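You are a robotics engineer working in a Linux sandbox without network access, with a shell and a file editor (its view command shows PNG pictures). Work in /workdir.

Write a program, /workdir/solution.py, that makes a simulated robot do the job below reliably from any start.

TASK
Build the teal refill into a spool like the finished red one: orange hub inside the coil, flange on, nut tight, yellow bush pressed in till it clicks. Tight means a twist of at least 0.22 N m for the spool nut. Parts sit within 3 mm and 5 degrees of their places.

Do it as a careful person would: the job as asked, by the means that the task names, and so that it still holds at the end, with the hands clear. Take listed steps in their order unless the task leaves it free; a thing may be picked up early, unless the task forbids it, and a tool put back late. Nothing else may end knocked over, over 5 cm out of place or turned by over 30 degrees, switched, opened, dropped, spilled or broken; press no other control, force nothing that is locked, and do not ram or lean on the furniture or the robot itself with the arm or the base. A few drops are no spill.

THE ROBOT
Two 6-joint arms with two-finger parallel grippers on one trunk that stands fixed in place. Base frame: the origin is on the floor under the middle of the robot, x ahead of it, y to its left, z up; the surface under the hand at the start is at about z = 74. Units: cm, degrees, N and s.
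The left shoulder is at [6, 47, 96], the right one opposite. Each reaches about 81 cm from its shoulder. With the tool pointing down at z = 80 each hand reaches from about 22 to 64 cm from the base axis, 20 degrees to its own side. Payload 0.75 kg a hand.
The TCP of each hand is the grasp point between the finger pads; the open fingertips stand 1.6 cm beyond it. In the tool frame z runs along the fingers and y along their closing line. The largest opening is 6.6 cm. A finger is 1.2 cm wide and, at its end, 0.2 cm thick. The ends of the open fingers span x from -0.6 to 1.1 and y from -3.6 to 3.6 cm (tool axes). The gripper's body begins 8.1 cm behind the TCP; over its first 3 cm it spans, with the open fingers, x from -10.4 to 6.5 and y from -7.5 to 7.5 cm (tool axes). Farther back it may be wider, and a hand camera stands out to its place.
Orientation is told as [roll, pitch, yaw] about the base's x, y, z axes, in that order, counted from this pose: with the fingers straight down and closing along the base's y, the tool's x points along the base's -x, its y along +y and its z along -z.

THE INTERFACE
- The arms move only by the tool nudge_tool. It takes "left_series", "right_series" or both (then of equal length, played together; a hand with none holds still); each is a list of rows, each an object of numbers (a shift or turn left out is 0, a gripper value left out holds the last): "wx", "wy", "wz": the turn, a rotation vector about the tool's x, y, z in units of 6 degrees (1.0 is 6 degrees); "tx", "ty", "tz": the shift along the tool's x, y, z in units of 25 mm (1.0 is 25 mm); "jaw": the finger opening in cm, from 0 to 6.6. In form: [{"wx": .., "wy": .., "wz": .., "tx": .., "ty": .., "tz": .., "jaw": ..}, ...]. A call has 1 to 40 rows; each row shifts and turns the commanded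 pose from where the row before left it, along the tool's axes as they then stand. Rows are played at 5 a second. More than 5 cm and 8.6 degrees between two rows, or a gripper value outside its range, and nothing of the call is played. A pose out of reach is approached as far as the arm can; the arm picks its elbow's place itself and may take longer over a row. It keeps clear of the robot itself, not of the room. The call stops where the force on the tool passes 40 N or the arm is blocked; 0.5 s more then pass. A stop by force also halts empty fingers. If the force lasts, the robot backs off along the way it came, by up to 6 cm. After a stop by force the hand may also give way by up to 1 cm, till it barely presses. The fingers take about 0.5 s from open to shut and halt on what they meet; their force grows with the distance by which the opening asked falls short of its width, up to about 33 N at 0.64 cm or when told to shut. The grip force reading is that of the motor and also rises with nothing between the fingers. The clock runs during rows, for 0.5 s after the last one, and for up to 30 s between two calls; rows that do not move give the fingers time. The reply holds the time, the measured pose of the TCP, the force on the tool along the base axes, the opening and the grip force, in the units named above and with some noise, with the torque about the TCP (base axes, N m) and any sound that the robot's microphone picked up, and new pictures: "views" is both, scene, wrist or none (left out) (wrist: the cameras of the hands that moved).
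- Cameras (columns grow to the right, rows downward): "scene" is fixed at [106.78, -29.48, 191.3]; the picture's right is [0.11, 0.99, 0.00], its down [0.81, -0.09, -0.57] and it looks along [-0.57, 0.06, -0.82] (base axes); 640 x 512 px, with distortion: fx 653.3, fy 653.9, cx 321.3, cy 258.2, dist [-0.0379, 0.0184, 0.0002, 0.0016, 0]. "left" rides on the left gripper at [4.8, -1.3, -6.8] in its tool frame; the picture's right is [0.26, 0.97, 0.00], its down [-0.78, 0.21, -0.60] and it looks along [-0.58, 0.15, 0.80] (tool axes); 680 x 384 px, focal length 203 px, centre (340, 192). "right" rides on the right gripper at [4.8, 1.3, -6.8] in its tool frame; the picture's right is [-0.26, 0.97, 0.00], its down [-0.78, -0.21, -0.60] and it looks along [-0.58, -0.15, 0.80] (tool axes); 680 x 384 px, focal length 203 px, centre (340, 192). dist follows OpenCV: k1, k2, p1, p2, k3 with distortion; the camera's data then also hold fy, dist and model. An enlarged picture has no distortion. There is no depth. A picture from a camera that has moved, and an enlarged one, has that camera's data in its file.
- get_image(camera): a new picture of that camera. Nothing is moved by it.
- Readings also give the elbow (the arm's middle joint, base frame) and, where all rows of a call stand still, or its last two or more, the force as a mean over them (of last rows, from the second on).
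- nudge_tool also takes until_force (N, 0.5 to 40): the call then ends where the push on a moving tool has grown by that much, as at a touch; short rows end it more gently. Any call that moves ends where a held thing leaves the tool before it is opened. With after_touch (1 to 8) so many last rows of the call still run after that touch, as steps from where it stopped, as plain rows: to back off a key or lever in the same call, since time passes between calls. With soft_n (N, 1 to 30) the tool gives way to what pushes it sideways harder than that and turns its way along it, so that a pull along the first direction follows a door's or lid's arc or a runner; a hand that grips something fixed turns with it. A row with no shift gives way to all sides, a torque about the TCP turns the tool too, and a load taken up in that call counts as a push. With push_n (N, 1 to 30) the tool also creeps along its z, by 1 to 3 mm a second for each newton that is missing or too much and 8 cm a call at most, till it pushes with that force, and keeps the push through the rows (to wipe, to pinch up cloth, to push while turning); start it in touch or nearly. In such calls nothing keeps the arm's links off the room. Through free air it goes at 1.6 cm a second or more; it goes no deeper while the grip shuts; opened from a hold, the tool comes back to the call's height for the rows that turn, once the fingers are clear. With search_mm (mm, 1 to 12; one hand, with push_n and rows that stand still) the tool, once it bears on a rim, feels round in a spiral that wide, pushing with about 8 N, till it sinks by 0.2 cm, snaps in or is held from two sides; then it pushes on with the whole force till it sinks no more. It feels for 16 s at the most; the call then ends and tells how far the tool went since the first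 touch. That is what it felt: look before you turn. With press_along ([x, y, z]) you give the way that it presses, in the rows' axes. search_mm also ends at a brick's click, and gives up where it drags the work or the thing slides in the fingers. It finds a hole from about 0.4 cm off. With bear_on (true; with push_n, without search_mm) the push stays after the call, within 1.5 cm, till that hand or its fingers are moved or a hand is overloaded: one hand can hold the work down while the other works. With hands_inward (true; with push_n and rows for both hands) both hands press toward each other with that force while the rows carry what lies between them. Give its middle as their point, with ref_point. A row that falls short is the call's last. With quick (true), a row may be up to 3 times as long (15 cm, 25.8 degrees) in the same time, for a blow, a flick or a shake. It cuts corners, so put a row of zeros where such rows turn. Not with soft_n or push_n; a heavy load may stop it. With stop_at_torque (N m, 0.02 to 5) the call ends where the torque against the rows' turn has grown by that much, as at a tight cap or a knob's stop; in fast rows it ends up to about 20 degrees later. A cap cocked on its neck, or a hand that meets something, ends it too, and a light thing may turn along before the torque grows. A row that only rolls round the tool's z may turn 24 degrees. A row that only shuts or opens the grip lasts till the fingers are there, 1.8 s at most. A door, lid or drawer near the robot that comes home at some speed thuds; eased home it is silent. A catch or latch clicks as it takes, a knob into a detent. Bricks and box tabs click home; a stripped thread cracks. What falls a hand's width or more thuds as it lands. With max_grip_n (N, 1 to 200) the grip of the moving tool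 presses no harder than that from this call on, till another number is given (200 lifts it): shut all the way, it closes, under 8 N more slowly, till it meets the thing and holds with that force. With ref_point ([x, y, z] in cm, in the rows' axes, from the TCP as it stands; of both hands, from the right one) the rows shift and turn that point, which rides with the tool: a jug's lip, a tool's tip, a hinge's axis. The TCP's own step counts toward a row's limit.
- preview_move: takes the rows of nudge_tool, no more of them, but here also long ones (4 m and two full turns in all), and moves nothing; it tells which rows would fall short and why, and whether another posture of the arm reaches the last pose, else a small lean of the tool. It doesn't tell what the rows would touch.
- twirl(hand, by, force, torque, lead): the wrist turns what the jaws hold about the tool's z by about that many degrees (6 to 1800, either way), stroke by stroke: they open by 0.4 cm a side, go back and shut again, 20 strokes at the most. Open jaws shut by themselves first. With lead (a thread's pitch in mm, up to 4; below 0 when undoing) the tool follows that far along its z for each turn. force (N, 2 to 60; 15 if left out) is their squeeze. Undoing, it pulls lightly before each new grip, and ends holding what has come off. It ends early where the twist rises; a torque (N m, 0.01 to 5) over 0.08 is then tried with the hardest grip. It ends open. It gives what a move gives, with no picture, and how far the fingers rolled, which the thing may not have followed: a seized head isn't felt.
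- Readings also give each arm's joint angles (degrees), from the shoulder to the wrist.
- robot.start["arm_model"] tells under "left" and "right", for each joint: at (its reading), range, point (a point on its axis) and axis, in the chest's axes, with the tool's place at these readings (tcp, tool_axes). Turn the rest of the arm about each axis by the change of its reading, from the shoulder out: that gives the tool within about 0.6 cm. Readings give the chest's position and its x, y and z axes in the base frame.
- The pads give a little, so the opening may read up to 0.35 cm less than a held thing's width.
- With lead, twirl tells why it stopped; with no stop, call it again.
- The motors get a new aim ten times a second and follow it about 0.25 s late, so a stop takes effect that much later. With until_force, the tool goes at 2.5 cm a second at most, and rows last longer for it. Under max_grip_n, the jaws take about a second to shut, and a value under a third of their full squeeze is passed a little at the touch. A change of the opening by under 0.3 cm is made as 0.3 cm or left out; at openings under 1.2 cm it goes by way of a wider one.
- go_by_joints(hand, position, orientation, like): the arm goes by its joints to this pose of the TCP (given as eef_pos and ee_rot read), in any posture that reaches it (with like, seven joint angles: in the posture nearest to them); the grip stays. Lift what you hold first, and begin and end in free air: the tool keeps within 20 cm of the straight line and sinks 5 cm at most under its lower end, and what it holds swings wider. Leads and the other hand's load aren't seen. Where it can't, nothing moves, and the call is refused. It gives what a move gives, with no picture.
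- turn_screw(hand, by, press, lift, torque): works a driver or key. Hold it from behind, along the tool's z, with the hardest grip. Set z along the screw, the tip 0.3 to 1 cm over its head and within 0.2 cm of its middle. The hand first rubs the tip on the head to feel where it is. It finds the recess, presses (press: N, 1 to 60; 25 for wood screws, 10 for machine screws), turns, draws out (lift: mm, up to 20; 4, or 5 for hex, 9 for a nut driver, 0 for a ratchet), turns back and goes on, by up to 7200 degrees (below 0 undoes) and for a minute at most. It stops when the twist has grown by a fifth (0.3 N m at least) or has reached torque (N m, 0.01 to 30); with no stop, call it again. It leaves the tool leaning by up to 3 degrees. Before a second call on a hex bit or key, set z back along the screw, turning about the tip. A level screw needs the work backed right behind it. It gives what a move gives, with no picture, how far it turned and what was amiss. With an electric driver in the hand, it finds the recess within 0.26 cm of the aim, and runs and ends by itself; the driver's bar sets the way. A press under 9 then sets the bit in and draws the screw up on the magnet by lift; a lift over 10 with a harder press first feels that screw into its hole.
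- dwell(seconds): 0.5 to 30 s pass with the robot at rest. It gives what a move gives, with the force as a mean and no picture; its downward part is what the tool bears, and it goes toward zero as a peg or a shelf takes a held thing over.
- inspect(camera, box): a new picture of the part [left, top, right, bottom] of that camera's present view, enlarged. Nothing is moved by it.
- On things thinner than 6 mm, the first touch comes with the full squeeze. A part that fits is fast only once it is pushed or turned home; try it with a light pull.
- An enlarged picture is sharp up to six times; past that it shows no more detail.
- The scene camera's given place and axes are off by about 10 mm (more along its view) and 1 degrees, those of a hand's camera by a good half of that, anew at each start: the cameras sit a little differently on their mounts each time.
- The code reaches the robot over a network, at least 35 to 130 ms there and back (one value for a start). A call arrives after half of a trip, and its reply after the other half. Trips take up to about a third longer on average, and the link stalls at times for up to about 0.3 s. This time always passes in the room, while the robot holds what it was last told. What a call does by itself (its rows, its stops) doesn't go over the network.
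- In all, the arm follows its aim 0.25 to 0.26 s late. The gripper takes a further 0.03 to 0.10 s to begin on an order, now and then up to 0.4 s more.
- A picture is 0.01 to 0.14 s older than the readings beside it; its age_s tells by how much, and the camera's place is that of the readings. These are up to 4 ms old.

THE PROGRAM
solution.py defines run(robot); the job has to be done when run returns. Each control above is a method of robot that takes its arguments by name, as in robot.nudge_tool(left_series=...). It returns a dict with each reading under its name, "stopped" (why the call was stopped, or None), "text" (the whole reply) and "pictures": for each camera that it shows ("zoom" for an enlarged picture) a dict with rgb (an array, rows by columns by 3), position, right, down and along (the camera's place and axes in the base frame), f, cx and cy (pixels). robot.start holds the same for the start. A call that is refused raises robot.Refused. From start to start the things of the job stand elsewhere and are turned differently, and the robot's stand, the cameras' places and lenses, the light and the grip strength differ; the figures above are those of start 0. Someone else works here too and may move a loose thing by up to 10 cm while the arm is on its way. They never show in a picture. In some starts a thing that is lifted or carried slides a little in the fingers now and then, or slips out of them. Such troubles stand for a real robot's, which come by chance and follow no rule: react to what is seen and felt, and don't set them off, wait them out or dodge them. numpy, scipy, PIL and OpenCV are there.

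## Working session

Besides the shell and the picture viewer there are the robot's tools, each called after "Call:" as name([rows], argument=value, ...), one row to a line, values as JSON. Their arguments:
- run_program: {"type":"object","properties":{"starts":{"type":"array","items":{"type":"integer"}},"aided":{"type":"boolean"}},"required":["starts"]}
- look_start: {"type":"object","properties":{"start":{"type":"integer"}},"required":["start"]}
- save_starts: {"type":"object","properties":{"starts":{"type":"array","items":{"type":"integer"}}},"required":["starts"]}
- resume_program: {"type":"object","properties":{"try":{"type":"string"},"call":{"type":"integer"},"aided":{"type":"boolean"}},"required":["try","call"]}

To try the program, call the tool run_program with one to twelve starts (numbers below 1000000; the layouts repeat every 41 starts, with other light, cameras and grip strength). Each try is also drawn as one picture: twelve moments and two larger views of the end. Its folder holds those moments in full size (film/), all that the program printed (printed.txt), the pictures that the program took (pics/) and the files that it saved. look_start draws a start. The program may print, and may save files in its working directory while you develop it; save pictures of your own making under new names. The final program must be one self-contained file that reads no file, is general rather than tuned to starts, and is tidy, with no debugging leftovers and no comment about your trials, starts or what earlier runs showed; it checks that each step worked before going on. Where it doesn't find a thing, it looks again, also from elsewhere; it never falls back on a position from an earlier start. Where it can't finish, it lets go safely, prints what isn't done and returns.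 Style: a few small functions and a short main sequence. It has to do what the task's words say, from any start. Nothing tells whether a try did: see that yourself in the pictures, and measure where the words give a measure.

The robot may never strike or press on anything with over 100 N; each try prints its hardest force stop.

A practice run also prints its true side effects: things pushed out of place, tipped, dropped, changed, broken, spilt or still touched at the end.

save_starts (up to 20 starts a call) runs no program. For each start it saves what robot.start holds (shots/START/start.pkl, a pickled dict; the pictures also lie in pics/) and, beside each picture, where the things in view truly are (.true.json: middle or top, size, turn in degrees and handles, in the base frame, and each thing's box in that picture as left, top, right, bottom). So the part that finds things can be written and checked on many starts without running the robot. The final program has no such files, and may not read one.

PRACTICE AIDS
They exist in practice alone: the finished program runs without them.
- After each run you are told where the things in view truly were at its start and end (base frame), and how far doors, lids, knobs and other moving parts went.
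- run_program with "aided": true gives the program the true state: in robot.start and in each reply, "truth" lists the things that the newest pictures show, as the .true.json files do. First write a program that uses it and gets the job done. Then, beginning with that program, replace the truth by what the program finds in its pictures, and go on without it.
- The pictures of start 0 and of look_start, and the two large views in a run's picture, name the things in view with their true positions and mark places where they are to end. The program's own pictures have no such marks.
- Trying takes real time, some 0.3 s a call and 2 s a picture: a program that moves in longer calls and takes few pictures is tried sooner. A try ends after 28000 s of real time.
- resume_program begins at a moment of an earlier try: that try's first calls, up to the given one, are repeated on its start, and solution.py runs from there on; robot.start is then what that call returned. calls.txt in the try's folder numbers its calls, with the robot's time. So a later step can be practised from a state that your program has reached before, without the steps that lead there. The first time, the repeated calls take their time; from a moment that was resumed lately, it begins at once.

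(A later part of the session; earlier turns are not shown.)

```bash
cd /workdir; cat src/c_arm.py src/d_world.py
```

```text
# ---------------------------------------------------------------- arms

JOINTS = [0, 1, 3, 4, 5, 6]
FRICTION_LAG = np.radians([0.1, 0.85, 0.36, 0.05, 0.12, 0.1])
STEP_SCATTER = np.radians([0.04, 0.04, 0.04, 0.2, 0.2, 0.2])
WRIST = np.array([0, 0, -20])
ARM_LENGTH, WRIST_REACH = 60.6, 58.3


class Arm:
    """One arm. Its poses are the true ones: the readings with the estimated joint offsets.

    A joint moves only once its command leads it by the lag that its friction causes.
    """

    def __init__(self, robot, side):
        self.robot, self.side = robot, side
        model, chest = robot.start["arm_model"][side], np.array(robot.start["chest position"])
        self.at, self.limits = np.radians(model["at"])[JOINTS], np.radians(model["range"])[JOINTS]
        self.points, self.axes = np.array(model["point"])[JOINTS] + chest, unit(np.array(model["axis"])[JOINTS])
        self.home = make_pose(model["tcp"] + chest, Rotation.from_matrix(np.transpose(model["tool_axes"])).as_matrix())
        self.shoulder = self.points[1]
        self.offsets, self.lead = np.zeros(6), np.zeros(6)
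        self.joints, self.travelled, self.heard_click = self.at, 0.0, False
        self.read(robot.start)

    def forward(self, joints):
        """The tool's pose and Jacobian."""
        chain, points, axes = np.eye(4), [], []
        for point, axis, rotation in zip(self.points, self.axes, turn(self.axes * (joints - self.at)[:, None])):
            points.append(apply(chain, point))
            axes.append(chain[:3, :3] @ axis)
            chain = chain @ make_pose(point - rotation @ point, rotation)
        pose = chain @ self.home
        return pose, np.c_[np.cross(axes, pose[:3, 3] - np.array(points)), axes].T

    def inverse(self, goal, joints):
        """The joint angles for a pose, or for the nearest one that the arm reaches."""
        scale = np.repeat([1.0, 20.0], 3)
        for _ in range(40):
            pose, jacobian = self.forward(joints)
            jacobian, miss = scale[:, None] * jacobian, scale * difference(goal, pose)
            if norm(miss) < 1e-3:
                break
            step = np.linalg.solve(jacobian.T @ jacobian + 0.3 * np.eye(6), jacobian.T @ miss)
            joints = np.clip(joints + step / max(1, np.abs(step).max() / 0.3), *self.limits.T)
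        return joints

    def read(self, reply):
        self.reply = reply
        rotation = Rotation.from_euler("xyz", reply[self.side + "_ee_rot"], degrees=True).as_matrix() @ TOOL_DOWN
        before = self.joints
        self.joints = self.inverse(make_pose(reply[self.side + "_eef_pos"], rotation),
                                   np.radians(reply[self.side + "_joint angles"])[JOINTS])
        self.travelled += np.abs(self.joints - before).sum()
        self.gap = reply[self.side + "_finger_gap"]
        self.twist = -rotation[:, 2] @ reply[self.side + "_ft_torque"]

    @property
    def pose(self):
        return self.forward(self.joints + self.offsets)[0]

    @property
    def roll(self):
        return np.degrees(self.joints[5])

    def stretch(self, pose):
        """How far the wrist is from the shoulder at this pose of the tool."""
        return norm(apply(pose, WRIST) - self.shoulder)

    def bend(self, pose):
        """Roughly how many degrees the wrist is from lying straight, where the forearm would spin round."""
        out = apply(pose, WRIST) - self.shoulder
        across = unit(np.cross(UP, out))
        under_forearm = turn((np.arccos(min(norm(out) / ARM_LENGTH, 1)) + np.pi / 2) * across) @ unit(out)
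        return np.degrees(under_forearm @ pose[:3, 2] + 0.5 * abs(across @ pose[:3, 2]))

    def lag(self, joints):
        """The joints' lags in that posture: the shoulder's grows with the reach."""
        return FRICTION_LAG * [1, norm((self.forward(joints)[0][:3, 3] - self.shoulder)[:2]) / 51, 1, 1, 1, 1]

    def play(self, rows, **options):
        """Plays rows and tells whether they ran to their end."""
        for first in range(0, len(rows), 40):
            self.read(self.robot.nudge_tool(**{self.side + "_series": rows[first:first + 40]}, **options))
            self.heard_click |= bool(re.search("heard.*(snap|click)", self.reply["text"]))
            if self.reply["stopped"] or "hand out of reach" in self.reply["text"]:
                self.lead = np.zeros(6)
                require(options, f"the {self.side} hand fell short: {self.reply['stopped'] or 'out of reach'}")
                return False
        return True

    def jaw(self, opening):
        self.play([{"jaw": float(opening)}, {}, {}])

    def roll_to(self, degrees, shift=np.zeros(3), **options):
        """Turns the tool about its own axis till the last joint is at that angle, after a shift."""
        way = degrees - self.roll
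        count = int(abs(way) / 23.5) + 1
        first = [row(make_pose(self.pose[:3, :3].T @ shift))] * bool(shift.any())
        self.play(first + [{"wz": float(way / count / 6)}] * count + [{}] * 3, **options)

    def press(self, force, rows=6, **options):
        """Pushes straight down with that force. The push stays in the command."""
        self.play([{}] * rows, push_n=force, press_along=(-self.pose[2, :3]).tolist(), **options)
        self.lead = np.zeros(6)

    def ease_off(self, opening):
        """Takes back a push, which would make the freed hand drop, and opens the fingers."""
        self.press(1)
        self.play([{"jaw": opening}, {"tz": -0.2}, {}])

    def relax(self):
        """Sets the command where the arm is, so that it no longer leans on what it has touched."""
        self.play([row(inv(self.forward(self.joints + self.lead)[0]) @ self.forward(self.joints)[0]), {}])
        self.lead = np.zeros(6)

    def step(self, change, speed=2.0, free=True, **options):
        """Turns the joints by so much, with the tool on a straight line, making up for their friction.
        Unless the move is through free air, what it falls short by stays in the command."""
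        before, way = self.joints, np.sign(change) * (np.abs(change) > 2e-4)
        lag = self.lag(before + change)
        lead = np.where(way, way * np.maximum(way * self.lead, lag), self.lead)
        start, taut, end = (self.forward(before + ahead)[0] for ahead in (self.lead, lead, lead + change))
        motion = difference(end, taut)
        count = int(np.ceil(max(norm(motion[:3]) / speed, np.degrees(norm(motion[3:])) / 5.2, 0.1)))
        shares = np.arange(1, count + 1) / count
        if count > 3:
            shares = (1 - np.cos(np.pi * shares)) / 2
        line = [make_pose(taut[:3, 3] + s * motion[:3], turn(s * motion[3:]) @ taut[:3, :3]) for s in shares]
        course = way * [self.inverse(pose, before + lead + s * change) for pose, s in zip(line, shares)]
        path = [start, taut] + line
        if self.play([row(inv(a) @ b) for a, b in zip(path, path[1:])] + [{}], **options):
            moved, turned_back = self.joints - before, course.max(0) - course[-1]
            slid = free & (way * moved > np.radians(0.12))
            self.lead = np.where(slid, way * np.maximum(lag - turned_back, -lag), lead + change - moved)

    def move(self, goal, speed=2.0, **options):
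        self.step(self.inverse(goal, self.joints + self.offsets) - self.offsets - self.joints, speed, **options)

    def unwind(self, goal):
        """Goes to a pose joint by joint, ending with the elbow up and the forearm untwisted."""
        orientation = Rotation.from_matrix(goal[:3, :3] @ TOOL_DOWN).as_euler("xyz", degrees=True)
        self.read(self.robot.go_by_joints(hand=self.side, position=goal[:3, 3].tolist(), orientation=orientation.tolist(),
                                          like=[0, 0, 0, 90, 0, 90, 0]))
        self.lead = np.zeros(6)

    def settle(self, goal, point, sideways=0.05, upward=0.15, tilt=1.0):
        """Trims the pose till a point (in the tool's frame) is where the goal has it, moving few joints."""
        weights = 1 / np.r_[sideways, sideways, upward, np.radians([tilt, tilt, 4])]
        for tried in range(8):
            pose, jacobian = self.forward(self.joints + self.offsets)
            jacobian[:3] += np.cross(jacobian[3:].T, pose[:3, :3] @ point).T
            jacobian = weights[:, None] * jacobian
            miss = weights * difference(goal @ make_pose(point), pose @ make_pose(point))
            if norm(miss) < 1.4 + 0.25 * tried:
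                break
            self.step(min((self.trim(jacobian, miss, mask) for mask in range(1, 64)), key=lambda t: t[0])[1])

    def trim(self, jacobian, miss, mask):
        """The cost and the joint changes of a correction by the joints in the bit mask."""
        used = np.array([bool(mask >> k & 1) for k in range(6)])
        change = np.zeros(6)
        change[used] = np.linalg.lstsq(jacobian[:, used], miss, rcond=None)[0]
        doubt = used * (STEP_SCATTER + 0.15 * np.maximum(FRICTION_LAG - np.sign(change) * self.lead, 0))
        return norm(miss - jacobian @ change) ** 2 + norm(jacobian * doubt) ** 2, change


def row(motion):
    """A row of nudge_tool for a motion in the tool's frame."""
    values = np.r_[motion[:3, 3] / 2.5, Rotation.from_matrix(motion[:3, :3]).as_rotvec(degrees=True) / 6]
    return dict(zip(("tx", "ty", "tz", "wx", "wy", "wz"), values.tolist()))


# ---------------------------------------------------------------- where everything is

SIDES = ("left", "right")
HAND_BODY = np.array([[x, y, -8.1] for x in np.linspace(-10.4, 6.5, 9) for y in np.linspace(-7.5, 7.5, 8)]
                     + [[x, y, -6.5] for x in (4, 6.5) for y in (-2, 0, 2)])


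def stances(tilts):
    """The ways in which a part may lie with its axis at these tilts."""
    return [Rotation.from_euler("yz", [tilt, yaw], degrees=True).as_matrix() for tilt in tilts
            for yaw in range(0, 360, 12 if tilt > 45 else 45) if tilt % 180 or not yaw]


STANCES = {name: stances((0, 60, 75, 90, 105, 120, 180) if name in ("hub", "bush") else (0, 14, 28)) for name in SHAPES}


def edge_points(name, pose, eye):
    return apply(pose, SHAPES[name].outline(apply(inv(pose), eye))[0])


def hand_points(gap):
    """Points all over the fingers and the front of the gripper's body, in the tool's frame."""
    return np.vstack([Fingers(gap).corners(sign, length) for sign in (-1, 1) for length in (2, 3.5, 5, 6.5)] + [HAND_BODY])


class World:
    """A Kalman filter over the arms' joint offsets, the cameras' mounts and the parts' poses.

    Each thing rides on a parent: a hand, the spool half or (None) the table.
    """

    def __init__(self, robot):
        self.robot = robot
        self.arms = {side: Arm(robot, side) for side in SIDES}
        names = [*SIDES, *(camera + " camera" for camera in (*SIDES, "scene")), *SHAPES]
        self.block = {name: slice(6 * k, 6 * k + 6) for k, name in enumerate(names)}
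        self.covariance = np.zeros((6 * len(names),) * 2)
        self.parent, self.local, self.mounted = {}, {}, []
        self.mount = {side: inv(arm.pose) @ Picture.pose_of(robot.start["pictures"][side])
                      for side, arm in self.arms.items()}
        self.put("scene camera", None, Picture.pose_of(robot.start["pictures"]["scene"]), (1, 1, 1.5), (1, 1, 1))

    def set_doubt(self, name, sigma):
        self.covariance[self.block[name]] = self.covariance[:, self.block[name]] = 0
        self.loosen(name, sigma)

    def loosen(self, name, sigma):
        self.covariance[self.block[name], self.block[name]] += np.diag(np.square(sigma))

    def unsettle(self, name, point, shift, tilt):
        """The thing may have shifted on its parent, and tilted about a point (in its own frame)."""
        lever = np.eye(6)
        lever[:3, 3:] = np.cross(np.eye(3), point)
        self.covariance[self.block[name], self.block[name]] += (
            lever @ np.diag(np.r_[[shift] * 3, np.radians([tilt, tilt, 0])] ** 2) @ lever.T)

    def may_have_slid(self, name, shift):
        self.loosen(name, [shift, shift, 0, 0, 0, 0])

    def put(self, name, parent, local, shift, degrees):
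        """Sets a thing's pose on its parent anew, with how far it may be off."""
        self.parent[name], self.local[name] = parent, local
        self.set_doubt(name, np.r_[shift, np.radians(degrees)])

    def hand_over(self, name, parent, shift, tilt):
        """From now on the thing rides on another parent."""
        self.put(name, parent, inv(self.pose(parent)) @ self.pose(name), [shift] * 3, (tilt, tilt, 0))

    def pose(self, name, error=None):
        if name is None:
            return np.eye(4)
        own = np.zeros(6) if error is None else error[self.block[name]]
        if name in SIDES:
            arm = self.arms[name]
            return arm.forward(arm.joints + arm.offsets + own)[0]
        return self.pose(self.parent[name], error) @ self.local[name] @ make_pose(own[:3], turn(own[3:]))

    def parts(self):
        return [name for name in SHAPES if name in self.local]

    def chain(self, name):
        return [] if name is None else [name] + self.chain(self.parent.get(name))

    def sensitivity(self, viewer, name):
        """How the thing's pose, as seen from the viewer, changes with each unknown."""
        here, pose = self.pose(viewer), self.pose(name)
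        slopes = np.zeros((6, len(self.covariance)))
        for link in set(self.chain(viewer) + self.chain(name)):
            for k in range(self.block[link].start, self.block[link].stop):
                error = 1e-5 * (np.arange(len(self.covariance)) == k)
                seen = here @ inv(self.pose(viewer, error)) @ self.pose(name, error)
                slopes[:, k] = np.r_[seen[:3, 3] - pose[:3, 3], swing(pose[:3, 2], seen[:3, 2])] / 1e-5
        return slopes

    def doubt(self, viewer, name):
        """The covariance of the thing's pose as seen from the viewer."""
        for side, arm in self.arms.items():
            self.loosen(side, np.radians([0.04, 0.08, 0.08, 0.15, 0.15, 0.15]) * np.sqrt(arm.travelled))
            arm.travelled = 0.0
        slopes = self.sensitivity(viewer, name)
        return slopes @ self.covariance @ slopes.T

    def update(self, camera, name, fit):
        """Takes in a sighting, unless it is at odds with all that is known."""
        viewer, pose = camera + " camera", self.pose(name)
        sight = fit.pose[:3, 3] - self.pose(viewer)[:3, 3]
        noise = fit.covariance + np.diag(np.r_[[0.015] * 3, np.radians([0.15] * 3)] ** 2)
        noise[:3, :3] += np.outer(sight, sight) * 0.003 ** 2
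        miss = np.r_[fit.pose[:3, 3] - pose[:3, 3], swing(pose[:3, 2], fit.pose[:3, 2])]
        spread = self.doubt(viewer, name) + noise
        if miss @ np.linalg.solve(spread, miss) > 60:
            return False
        gain = self.covariance @ self.sensitivity(viewer, name).T @ inv(spread)
        self.covariance -= gain @ spread @ gain.T
        error = gain @ miss
        for side, arm in self.arms.items():
            arm.offsets = arm.offsets + error[self.block[side]]
        for thing in self.local:
            own = error[self.block[thing]]
            self.local[thing] = self.local[thing] @ make_pose(own[:3], turn(own[3:]))
        if name == "nut":
            lobe = self.pose(name)[:3, :3].T @ fit.pose[:3, 0]
            self.local[name] = self.local[name] @ make_pose(rotation=turn(np.arctan2(lobe[1], lobe[0]) * UP))
        return True

    def picture(self, camera, around=None, margin=0.0):
        """A new picture, enlarged round the given points if there are any; None if they are out of view."""
        if around is None:
            data = self.robot.get_image(camera=camera)["pictures"][camera]
        else:
            box = self.box(camera, around, margin)
            if box is None:
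                return None
            data = self.robot.inspect(camera=camera, box=box)["pictures"]["zoom"]
        if camera in SIDES:
            arm = self.arms[camera]
            arm.joints = arm.inverse(Picture.pose_of(data) @ inv(self.mount[camera]), arm.joints)
        return Picture(data, self.pose(camera + " camera"))

    def box(self, camera, points, margin):
        whole = Picture(self.robot.start["pictures"][camera], self.pose(camera + " camera"))
        pixels = whole.project(points)
        pixels = pixels[whole.shows(pixels, 0)]
        if len(pixels) < 10:
            return None
        pad = margin * whole.f / norm(points.mean(0) - whole.eye) + 3
        share = np.clip(((np.ptp(pixels, axis=0) + 2 * pad) / whole.size).max(), 1 / 7, 1)
        half = share * whole.size / 2
        middle = np.clip((pixels.min(0) + pixels.max(0)) / 2, half, whole.size - half)
        return np.round(np.r_[middle - half, middle + half]).astype(int).tolist()

    def close_up(self, camera, name, pose, margin):
        """An enlarged picture of a part at that pose, with the fingers masked; None if it is out of view."""
        picture = self.picture(camera, edge_points(name, pose, self.pose(camera + " camera")[:3, 3]), margin)
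        for arm in self.arms.values() if picture else ():
            if norm(arm.pose[:3, 3] - pose[:3, 3]) < 60 and angle(arm.pose[:3, 3] - picture.eye, picture.pose[:3, 2]) < 40:
                for sign in (-1, 1):
                    picture.cover(apply(arm.pose, Fingers(arm.gap).corners(sign, 6.5)))
        return picture

    def others(self, name):
        return [(SHAPES[other], self.pose(other)) for other in self.parts() if other != name]

    def look(self, camera, name, reach=None, share=0.0, bore=0.0):
        """Looks for a part where it is expected and takes in what is seen. Tells whether it was there."""
        doubt = self.doubt(camera + " camera", name)
        sight = unit((self.pose(name) - self.pose(camera + " camera"))[:3, 3])
        along = sight @ doubt[:3, :3] @ sight
        depth = 2 * reach if reach else 0.2 + 2.5 * np.sqrt(along)
        reach = reach or 0.25 + 2.5 * np.sqrt(max(np.trace(doubt[:3, :3]) - along, 0))
        picture = self.close_up(camera, name, self.pose(name), reach)
        if picture is None:
            return False
        tilt = 1 + 2 * np.degrees(np.sqrt(np.trace(doubt[3:, 3:])))
        fit = locate(picture, SHAPES[name], self.pose(name), reach, depth, tilt, self.others(name))
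        return fit.good and fit.share >= share and fit.bore >= bore and self.update(camera, name, fit)

    def survey(self, camera):
        picture = self.picture(camera)
        for arm in self.arms.values():
            if arm.side != camera:
                picture.cover(apply(arm.pose, np.vstack([hand_points(arm.gap), HAND_BODY - 14 * UP])))
        return Survey(picture)

    def find(self, name, camera, survey):
        """Tries the places that have the part's colour, till an enlarged picture shows it standing there.
        A part that sits on the spool half is found together with it."""
        loose = "half" if name in self.mounted else name
        level = TABLE_Z + MARKS[name][0] + (self.local[name][2, 3] if loose != name else 0)
        on_tray, before = SHAPES[loose].radius < 3, self.local.get(loose)
        for place in survey.places(name, level):
            pixel = survey.picture.project(np.r_[place, level])
            place = Picture(self.robot.start["pictures"][camera], self.pose(camera + " camera")).on_level(pixel, level)
            self.put(loose, None, make_pose([*place[:2], TABLE_Z + 0.3 * on_tray]),
                     (8, 8, 0.1 + 0.2 * on_tray), (0.2, 0.2, 0))
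            if self.look(camera, name, 1.8, 0.62, 0.45 * (loose == name)):
                return True
        if before is None:
            del self.local[loose]
        else:
            self.put(loose, None, before, (1, 1, 0.1), (0.2, 0.2, 0))
        return False

    def is_loose(self, name, pose):
        """Whether a part seen at that pose lies on the table or on the others, and so not on the finished spool."""
        middle = apply(pose, SHAPES[name].height / 2 * UP)
        return (middle[2] < TABLE_Z + SHAPES[name].height / 2 + 3
                or any(norm(middle[:2] - other[:2, 3]) < shape.radius + 1 for shape, other in self.others(name)))

    def find_fallen(self, name, camera, survey):
        """Like find, for a part that may lie any way up, or on top of the others."""
        shape, level, eye = SHAPES[name], TABLE_Z + MARKS[name][0], survey.picture.eye
        for place in survey.places(name, level, 3):
            point = np.r_[place, level]
            while any(other.hides(apply(inv(pose), [point - UP]), apply(inv(pose), eye))[0]
                      for other, pose in self.others(name)):
                point += unit(eye - point)
            poses = [make_pose(point, rotation) @ make_pose(-0.7 * shape.height * UP) for rotation in STANCES[name]]
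            picture = self.close_up(camera, name, poses[0], 2.5)
            fits = [locate(picture, shape, pose, 2.2, 6, 20, self.others(name)) for pose in poses if picture]
            fit = max(fits, key=lambda fit: fit.share * fit.count, default=Fit(None))
            if (fit.count > 70 and fit.share > 0.68 and self.is_loose(name, fit.pose)
                    and picture.shows(picture.project(edge_points(name, fit.pose, eye))).mean() > 0.8):
                self.put(name, None, fit.pose, (8, 8, 8), (30, 30, 0))
                return self.update(camera, name, fit)
        return False

    def calibrate(self, side):
        """Starts an arm's calibration anew: its camera is found on its mount from how it sees the fingers,
        and tied to the scene camera by parts that both see while nothing moves."""
        arm, fingers = self.arms[side], Fingers(self.arms[side].gap)
        arm.offsets, arm.travelled = np.zeros(6), 0.0
        self.set_doubt(side, np.radians([0.6, 1.3, 1.3, 1.5, 2.5, 2.5]))
        self.put(side + " camera", side, self.mount[side], (0.5, 0.5, 0.8), (0.6, 0.6, 0.6))
        picture = self.picture(side, apply(arm.pose, fingers.outline(None)[0]), 1.2)
        fit = locate(picture, fingers, arm.pose, 1.6, 2.0, 1.0)
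        if fit.share > 0.6:
            self.update(side, side, fit)
        large = [name for name in self.parts() if SHAPES[name].radius > 2.5]
        for name in sorted(large, key=lambda name: norm((self.pose(name) - arm.pose)[:3, 3]))[:3]:
            if self.look("scene", name, share=0.62):
                self.look(side, name, share=0.62)
```

```bash
cd /workdir; cat src/e_survey.py src/f_grip.py
```

```text
# ---------------------------------------------------------------- finding things by their colours

GLARE = 246  # a table that looks brighter than this is over-exposed, so white stands out no more
CELL = 0.25
GRID = np.stack(np.meshgrid(np.arange(14, 92, CELL), np.arange(-86, 50, CELL), indexing="ij"), -1)

# How a part stands out: its height above the table, a measure of its colour, its inner and outer radius.
MARKS = {
    "half": (0.4, lambda r, g, b: np.minimum(r, b), 5.7, 7.0),
    "flange": (0.4, lambda r, g, b: np.minimum(r, b), 5.7, 7.0),
    "coil": (3.6, lambda r, g, b: np.minimum(g, b) - r, 3.0, 6.2),
    "hub": (3.2, lambda r, g, b: np.maximum(np.minimum(r - g, g - b), 0), 0, 2.6),
    "nut": (1.6, lambda r, g, b: -np.maximum(r, b), 1.1, 2.2),
    "bush": (2.3, lambda r, g, b: np.maximum(g - b - np.abs(r - g), 0), 0, 1.25),
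}


class Survey:
    """A whole picture seen from above: where the table is bare, and where the finished spool stands."""

    def __init__(self, picture):
        self.picture = picture
        tone, shown = self.from_above(0)
        bright, tint = tone.mean(2), tone - tone.mean(2, keepdims=True)
        grey = shown & (norm(tint, axis=2) < 20) & (bright > 110)
        self.bare = (shown & (norm(tint - np.median(tint[grey], axis=0), axis=2) < 10)
                     & (bright > 0.65 * np.median(bright[grey])))
        _, labels = cv2.connectedComponents(cv2.erode(self.bare.astype(np.uint8), np.ones((9, 9))))
        core = labels == 1 + np.bincount(labels.ravel())[1:].argmax()
        hull = cv2.fillConvexPoly(np.zeros(bright.shape, np.uint8), cv2.convexHull(np.argwhere(core)[:, ::-1]), 1)
        depth = beyond_near_edge(tone, core)
        self.table = (cv2.dilate(hull, np.ones((9, 9))) > 0) & (depth > 0)
        self.bare &= self.table
        tone = self.from_above(4.4)[0]
        red = np.clip(tone[..., 0] - tone[..., 1] - 2 * np.abs(tone[..., 1] - tone[..., 2]), 0, 40)
        white = tone.min(2) - min(np.median(bright[grey]), GLARE)
        score = np.minimum(ring_mean(red, 3.8, 5.4), ring_mean(white, 5.7, 7)) * (self.table & (depth > 14))
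        self.finished = GRID.reshape(-1, 2)[score.argmax()] if score.max() > 4 else None

    def from_above(self, height):
        pixels = self.picture.project(np.dstack([GRID, np.full(GRID.shape[:2], TABLE_Z + height)])).astype(np.float32)
        return (cv2.remap(self.picture.tone, pixels[..., 0], pixels[..., 1], cv2.INTER_LINEAR,
                          borderMode=cv2.BORDER_REPLICATE), self.picture.shows(pixels, 0))

    def places(self, name, level, count=5):
        """The likeliest places of a part whose mark is at that level, the best first."""
        height, (_, colour, inner, outer) = level - TABLE_Z, MARKS[name]
        tone, shown = self.from_above(height)
        shade = colour(*cv2.split(tone))
        around = [ring_mean(shade, outer + 0.4, outer + 1.4, sector) for sector in range(6)]
        score = (ring_mean(shade, inner, outer) - np.sort(around, axis=0)[3:5].mean(0)) * (0.4 + 0.6 * self.table) * shown
        if self.finished is not None:
            eye = self.picture.eye
            for top in (2, 4.4, 8):
                seen = eye[:2] + (self.finished - eye[:2]) * (eye[2] - level) / (eye[2] - TABLE_Z - top)
                score[norm(GRID - seen, axis=2) < 6] = 0
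        places = []
        for _ in range(count):
            places.append(GRID.reshape(-1, 2)[score.argmax()])
            score[norm(GRID - places[-1], axis=2) < max(outer, 2.5)] = 0
        return places


def beyond_near_edge(tone, core):
    """How far each cell lies beyond the table's near edge, the longest straight step in tone just before the
    table's core. The floor in front of it may have the colour of the table or of the finished spool."""
    steps = (norm(tone[4:-8] - tone[:-12], axis=2) > 10) & core[12:]
    longest, beyond = 25 / CELL, np.full(core.shape, np.inf)
    for slope in np.linspace(-0.08, 0.08, 17):
        depth = GRID @ [1, -slope]
        counts, bounds = np.histogram(depth[2:-10][steps], np.arange(10, 50, CELL))
        lengths = np.convolve(counts, np.ones(4) / 4, "same")
        if lengths.max() > longest:
            longest, beyond = lengths.max(), depth - bounds[lengths.argmax()]
    return beyond


def ring_mean(image, inner, outer, sector=None):
    """The mean over a ring, or over a sixth of it, round each cell."""
    y, x = np.mgrid[-40:41, -40:41] * CELL
    ring = (np.hypot(x, y) >= inner) & (np.hypot(x, y) <= outer)
    if sector is not None:
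        ring &= np.floor(np.arctan2(y, x) / np.pi * 3) % 6 == sector
    return cv2.filter2D(image.astype(np.float32), -1, (ring / ring.sum()).astype(np.float32))


# ---------------------------------------------------------------- taking, carrying and setting down

# The fingertips' height above the part's underside, the opening to come with, the opening read when holding.
GRIPS = {"half": (6.4, 4.5, 2.0), "coil": (2.75, 4.8, 3.5), "hub": (1.0, 6.6, 5.1), "flange": (0.65, 6.6, 4.9),
         "nut": (0.35, 6.4, 4.45), "bush": (1.05, 4.5, 2.29)}
TIP = np.array([0.33, 0, 1.6])
WAIST = np.array([0, 0, 1.4])  # in the widest section of both the hub and the bush
COIL_WALL, COIL_ROLL = 4.45, 5
CARRY_Z = TABLE_Z + 9.6


def bearing(arm, place):
    return np.degrees(np.arctan2(place[1] - arm.shoulder[1], place[0] - arm.shoulder[0]))


def distance_from(arm, pose):
    return norm((pose[:3, 3] - arm.shoulder)[:2])


def tool_rotation(yaw, lean=0, roll=0):
    return Rotation.from_euler("xyz", [roll, -lean, yaw], degrees=True).as_matrix() @ TOOL_DOWN


def toppled(pose):
    return pose[2, 2] < 0.75


def heading(arm, pose):
    """How far the top of a lying part points out of the arm's plane; 0 for one that stands on an end."""
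    if abs(pose[2, 2]) > 0.8:
        return 0.0
    return wrap(np.degrees(np.arctan2(pose[1, 2], pose[0, 2])) - bearing(arm, pose[:3, 3]), 360)


def foot(name, pose):
    """The middle of a part's underside; if it is toppled, the point under its waist."""
    if not toppled(pose):
        return pose[:3, 3]
    lowest = min(z * pose[2, 2] - r * norm(pose[:2, 2]) for r, z in SHAPES[name].rings)
    return np.r_[apply(pose, WAIST)[:2], pose[2, 3] + lowest]


def level(world, name):
    return foot(name, world.pose(name))[2]


def within_reach(arm, pose):
    while arm.stretch(pose) > WRIST_REACH:
        pose = make_pose(0.2 * unit(arm.shoulder - apply(pose, WRIST)) * [1, 1, 0.1]) @ pose
    return pose


def lift(arm, height, speed=2.0):
    arm.move(within_reach(arm, raised(arm.pose, height)), speed)


def in_the_way(arm, pose):
    """The share of the hand that, at this pose, hides the table within reach from the scene camera."""
    eye = np.array(arm.robot.start["pictures"]["scene"]["position"])
    points = apply(pose, np.vstack([HAND_BODY, HAND_BODY - 14 * UP]))
    shadow = eye + (points - eye) * (eye[2] - TABLE_Z) / np.maximum(eye[2] - points[:, 2:], 1)
    return (np.abs(shadow[:, :2] - [48, -14]) < [18, 44]).all(1).mean()


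def park(arm):
    """Takes the hand up and back, out of the other hand's way. It faces the table unless it would hide it."""
    inward, outward = (make_pose(place, tool_rotation(bearing(arm, place), 18))
                       for place in ([30, 0.72 * arm.shoulder[1], 98], [30, 1.28 * arm.shoulder[1], 98]))
    goal = outward if in_the_way(arm, outward) < in_the_way(arm, inward) - 0.3 else inward
    if arm.pose[2, 3] < 88:
        lift(arm, 90 - arm.pose[2, 3])
    forearm_roll, wrist_pitch = np.degrees(arm.joints[3:5])
    if abs(forearm_roll) > 85 or wrist_pitch < 8:
        arm.unwind(goal)
    if abs(arm.roll) > 100:
        arm.roll_to(0)
    if norm((arm.pose - goal)[:3, 3]) > 3:
        arm.move(goal, 3)


def grip_pose(arm, name, pose, twist, lean, wall):
    """The tool's pose on a part. The coil is held by its left or right wall, with the inner finger flat on it."""
    place = foot(name, pose)
    rotation = tool_rotation(bearing(arm, place) + twist, lean, wall * COIL_ROLL)
    corner = 0.5 * abs(np.sin(np.radians(lean)))
    if toppled(pose):
        tip = apply(pose, WAIST) + 0.6 * rotation[:, 2]
        tip[2] = max(tip[2], place[2] + 0.25 + corner)
        return make_pose(tip - rotation @ TIP, rotation)
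    tip = (GRIPS[name][0] + corner) * UP - wall * COIL_WALL * unit(rotation[:, 1] * [1, 1, 0])
    return make_pose(place, turn(swing(UP, pose[:3, 2]))) @ make_pose(tip - rotation @ TIP, rotation)


def clearance(world, name, points):
    """How far the points stay from the other parts."""
    least = 9.0
    for other in world.parts():
        local = apply(inv(world.pose(other)), points)
        for _, radius, _, top in SHAPES[other].tubes if other != name else ():
            least = min(least, np.maximum(norm(local[:, :2], axis=1) - radius, local[:, 2] - top).min())
    return least


def plan_grip(world, arm, name, goal, hover=3, easy=False):
    """The most upright grip that reaches the part, its goal and the hover above that, and keeps the hand clear
    and the wrist bent. None if there is no such grip, or no easy one where that is asked for."""
    pose, options = world.pose(name), []
    twists, across = np.arange(-90, 91, 15.0), wrap(heading(arm, pose), 180)
    leans = range(-32 * toppled(pose), 25 if easy else 45, 4)
    if name == "nut":
        lobe = np.degrees(np.arctan2(pose[1, 0], pose[0, 0])) - bearing(arm, pose[:3, 3])
        twists = lobe % 45 + np.arange(-90, 90, 45)
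    elif across:
        twists = [across, wrap(across + 90, 180)] if name == "bush" else [across]
    for grip in itertools.product(twists, leans, (-1, 1) if name == "coil" else (0,)):
        start, end = (grip_pose(arm, name, at, *grip) for at in (pose, make_pose(goal)))
        stretch = max(map(arm.stretch, (start, raised(start, 3), end, raised(end, hover))))
        bend = min(arm.bend(start), arm.bend(end))
        if stretch < WRIST_REACH and (bend > 20 or not easy):
            room = min(clearance(world, name, apply(start, hand_points(GRIPS[name][1]))),
                       clearance(world, name, apply(end, HAND_BODY)))
            strain = 5 * max(stretch - 56, 0) + 3 * max(26 - bend, 0) + 25 * max(1.2 - room, 0)
            options.append((abs(grip[1]) + 0.15 * abs(grip[0] - across) + strain, grip))
    return min(options)[1] if options else None


def pick(world, arm, name, grip):
    """Comes down on a part in steps, looking at it from each, shuts the fingers on it and lifts it."""
    def goal(height):
        twist, lean, wall = grip
        lean = min(lean, 28) if height > 3 else lean
        return within_reach(arm, raised(grip_pose(arm, name, world.pose(name), twist, lean, wall), height))

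    require(grip, f"the {name} is out of reach")
    arm.jaw(GRIPS[name][1])
    world.may_have_slid(name, 0.7)
    for height in max(CARRY_Z + 2 - level(world, name) - GRIPS[name][0], 5), 3:
        arm.move(goal(height), 2.5)
        require(world.look(arm.side, name), f"the {name} is not where it was")
    arm.settle(goal(3), TIP, 0.12, 0.3, 1.5)
    arm.move(goal(0), 1)
    require(world.look(arm.side, name), f"the {name} is not between the fingers")
    arm.settle(goal(0), TIP, 0.08, 0.1, 1.5)
    arm.jaw(0)
    require(abs(arm.gap - GRIPS[name][2]) < 0.6, f"the fingers did not shut on the {name}")
    world.hand_over(name, arm.side, 0.2, 3)
    lift(arm, 3, 1.2)
    world.loosen(arm.side, np.radians([0.05, 0.2, 0.2, 0.4, 0.4, 0.1]))
    check_hold(world, arm, name)
    lift(arm, max(CARRY_Z - level(world, name), 0.5))
    check_hold(world, arm, name)


def check_hold(world, arm, name):
    """Sees how the part lies in the fingers now."""
    require(arm.gap > GRIPS[name][2] / 2, f"the {name} slipped out of the fingers")
    for shift, tilt in (0.12, 2.5), (0.6, 8):
        world.unsettle(name, apply(inv(world.local[name]), TIP), shift, tilt)
        if world.look(arm.side, name):
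            return
    raise Trouble(f"the {name} is not seen in the fingers")


def holding_at(world, arm, name, place):
    """The tool's pose that holds the part at a place, turned along with the arm, and upright unless it is toppled."""
    part = world.pose(name)
    rotation = turn(np.radians(bearing(arm, place) - bearing(arm, foot(name, part))) * UP)
    if not toppled(part):
        rotation = turn(swing(rotation @ part[:3, 2], UP)) @ rotation
    return within_reach(arm, make_pose(place, rotation) @ make_pose(-foot(name, part)) @ arm.pose)


def bring(world, arm, name, place, speed=2.0):
    arm.move(holding_at(world, arm, name, place), speed)
    check_hold(world, arm, name)


def release(world, arm, name, parent):
    """Opens the fingers a little and takes them up along the part."""
    world.hand_over(name, parent, 0.25, 2.5)
    arm.jaw(min(arm.gap + (0.6 if name == "coil" else 1.4), 6.6))
    lift(arm, 2.5, 1)
    lift(arm, max(CARRY_Z + 3 - arm.pose[2, 3], 1))


def room_around(world, name, bare):
    """For each cell, how far it is from the end of the bare area and from the other parts."""
    room = cv2.distanceTransform(bare.astype(np.uint8), cv2.DIST_L2, 5) * CELL
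    for other in world.parts():
        if name not in world.chain(other):
            keep_off = SHAPES[other].radius + 1.5 * (other == "half")
            room = np.minimum(room, norm(GRID - world.pose(other)[:2, 3], axis=2) - keep_off)
    return room


def cheapest(cost, name):
    require(np.isfinite(cost.min()), f"there is no room to set the {name} down")
    return np.r_[GRID.reshape(-1, 2)[cost.argmin()], TABLE_Z]


def free_spot(world, name, arm=None, farthest=53):
    """A bare place on the table: the nearest one about so far from the arm, or else one that both arms reach."""
    survey, radius = world.survey("scene"), SHAPES[name].radius
    reach = {side: norm(GRID - world.arms[side].shoulder[:2], axis=2) for side in SIDES}
    away = norm(GRID - world.pose(name)[:2, 3], axis=2)
    room = room_around(world, name, survey.bare | (away < radius + 2) & survey.table & (name in ("half", "coil")))
    if arm:
        cost = away + np.maximum(9 * (reach[arm.side] - farthest), 2 * (farthest - reach[arm.side]))
    else:
        cost = np.maximum(reach["left"], reach["right"] + 3) + 0.2 * reach["left"]
    return cheapest(np.where(room > radius + (0.7 if name in ("half", "coil") else 2.5), cost, np.inf), name)


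def turning_spot(world, name, arm):
    """A place with room beside it for a hand that leans far over, and that side (90: to the arm's left)."""
    survey, out = world.survey("scene"), GRID - arm.shoulder[:2]
    usable = (room_around(world, name, survey.bare) > 5) & (np.abs(norm(out, axis=2) - 44) < 6)
    room, costs = room_around(world, name, survey.bare | ~survey.table), {}
    for side in -90, 90:
        line = GRID + np.reshape([0, 8, 15], (3, 1, 1, 1)) * unit(out) @ turn(np.radians(side) * UP)[:2, :2].T
        cells = np.clip((line - GRID[0, 0]) / CELL, 0, np.array(room.shape) - 1).astype(int)
        lacking = np.maximum(10 - room[cells[..., 0], cells[..., 1]].min(0), 0)
        costs[side] = np.where(usable, 20 * lacking + norm(GRID - world.pose(name)[:2, 3], axis=2), np.inf)
    side = min(costs, key=lambda side: costs[side].min())
    return cheapest(costs[side], name), side


def sink(world, arm, name, place):
    """Lowers the part to a place in small steps, so that it presses but lightly on what may hold it up."""
    held_up = 0
    while held_up < 0.35 and level(world, name) > place[2] + 0.12:
        aim = holding_at(world, arm, name, np.r_[place[:2], max(level(world, name) - 0.4, place[2])])
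        arm.move(aim, free=False)
        held_up = max(held_up + arm.pose[2, 3] - aim[2, 3] - 0.08, 0)


def set_down(world, arm, name, spot):
    """Lets the part go once it bears lightly on the table."""
    sink(world, arm, name, spot + 0.3 * UP)
    for force in 2, 5, 8:
        arm.press(force)
        if level(world, name) < TABLE_Z + 0.08 * force:
            break
    arm.press(1, 3)
    release(world, arm, name, None)


def hold_over(arm, spot, twist=0, lean=0):
    arm.move(make_pose([*spot[:2], CARRY_Z + 4], tool_rotation(bearing(arm, spot) + twist, lean)))


def move_to_spot(world, arm, name, grip, spot, posture=None):
    """Takes a part to a spot on the table; on the way the hand may take another posture (twist, lean)."""
    pick(world, arm, name, grip)
    if posture:
        hold_over(arm, spot)
        hold_over(arm, spot, *posture)
    bring(world, arm, name, np.r_[spot[:2], CARRY_Z])
    bring(world, arm, name, spot + 1.6 * UP)
    set_down(world, arm, name, spot)
    if posture:
        hold_over(arm, spot)
    require(world.look(arm.side, name), f"the {name} did not stay where it was set down")


def next_turn(world, arm, name, spot, side):
    """The grip and the posture for one move of a toppled part: onto the spot with its top to the free side,
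    or from there a quarter turn toward upright, with the hand leaning to that side both times."""
    pose = world.pose(name)
    tilt, top = angle(pose[:3, 2], UP), heading(arm, pose)
    askew = side - top if top else 0
    if norm((pose[:3, 3] - spot)[:2]) > 4 or abs(askew) > 15:
        grip = plan_grip(world, arm, name, spot)
        return grip, grip and (np.clip(wrap(grip[0] + askew, 360), -110, 110), grip[1])
    if not top:
        return (-side, 51, 0), (side, -39)
    tip = tilt - 90 * (tilt > 105)
    return (top, 6 - tip / 2, 0), (-side, 6 + tip / 2)


def stand_up(world, name):
    for arm in world.arms["right"], world.arms["left"]:
        spot, side = turning_spot(world, name, arm)
        if plan_grip(world, arm, name, spot):
            break
    for _ in range(6):
        grip, posture = next_turn(world, arm, name, spot, side)
        move_to_spot(world, arm, name, grip, spot, posture)
        if not toppled(world.pose(name)):
            return park(arm)
    raise Trouble(f"the {name} does not stand up")


def put_away(world, arm, name):
    """Sets a held part down on a free spot or, if it cannot be taken there, on what lies under it."""
    try:
        lift(arm, max(CARRY_Z - level(world, name), 0.5), 1)
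        spot = free_spot(world, name, arm, distance_from(arm, world.pose(name)))
        for height in CARRY_Z, TABLE_Z + 1.6:
            arm.move(holding_at(world, arm, name, np.r_[spot[:2], height]))
    except Trouble:
        arm.press(3, 30)
        return release(world, arm, name, None)
    set_down(world, arm, name, spot)


def clear_hands(world):
    """Puts down what the hands still hold, opens them and takes them away."""
    for arm in world.arms.values():
        for name in world.parts():
            if world.parent[name] == arm.side and arm.gap > GRIPS[name][2] / 2:
                put_away(world, arm, name)
            elif world.parent[name] == arm.side:
                world.hand_over(name, None, 1, 1)
        arm.jaw(min(arm.gap + 1.4, 6.6))
        park(arm)
```

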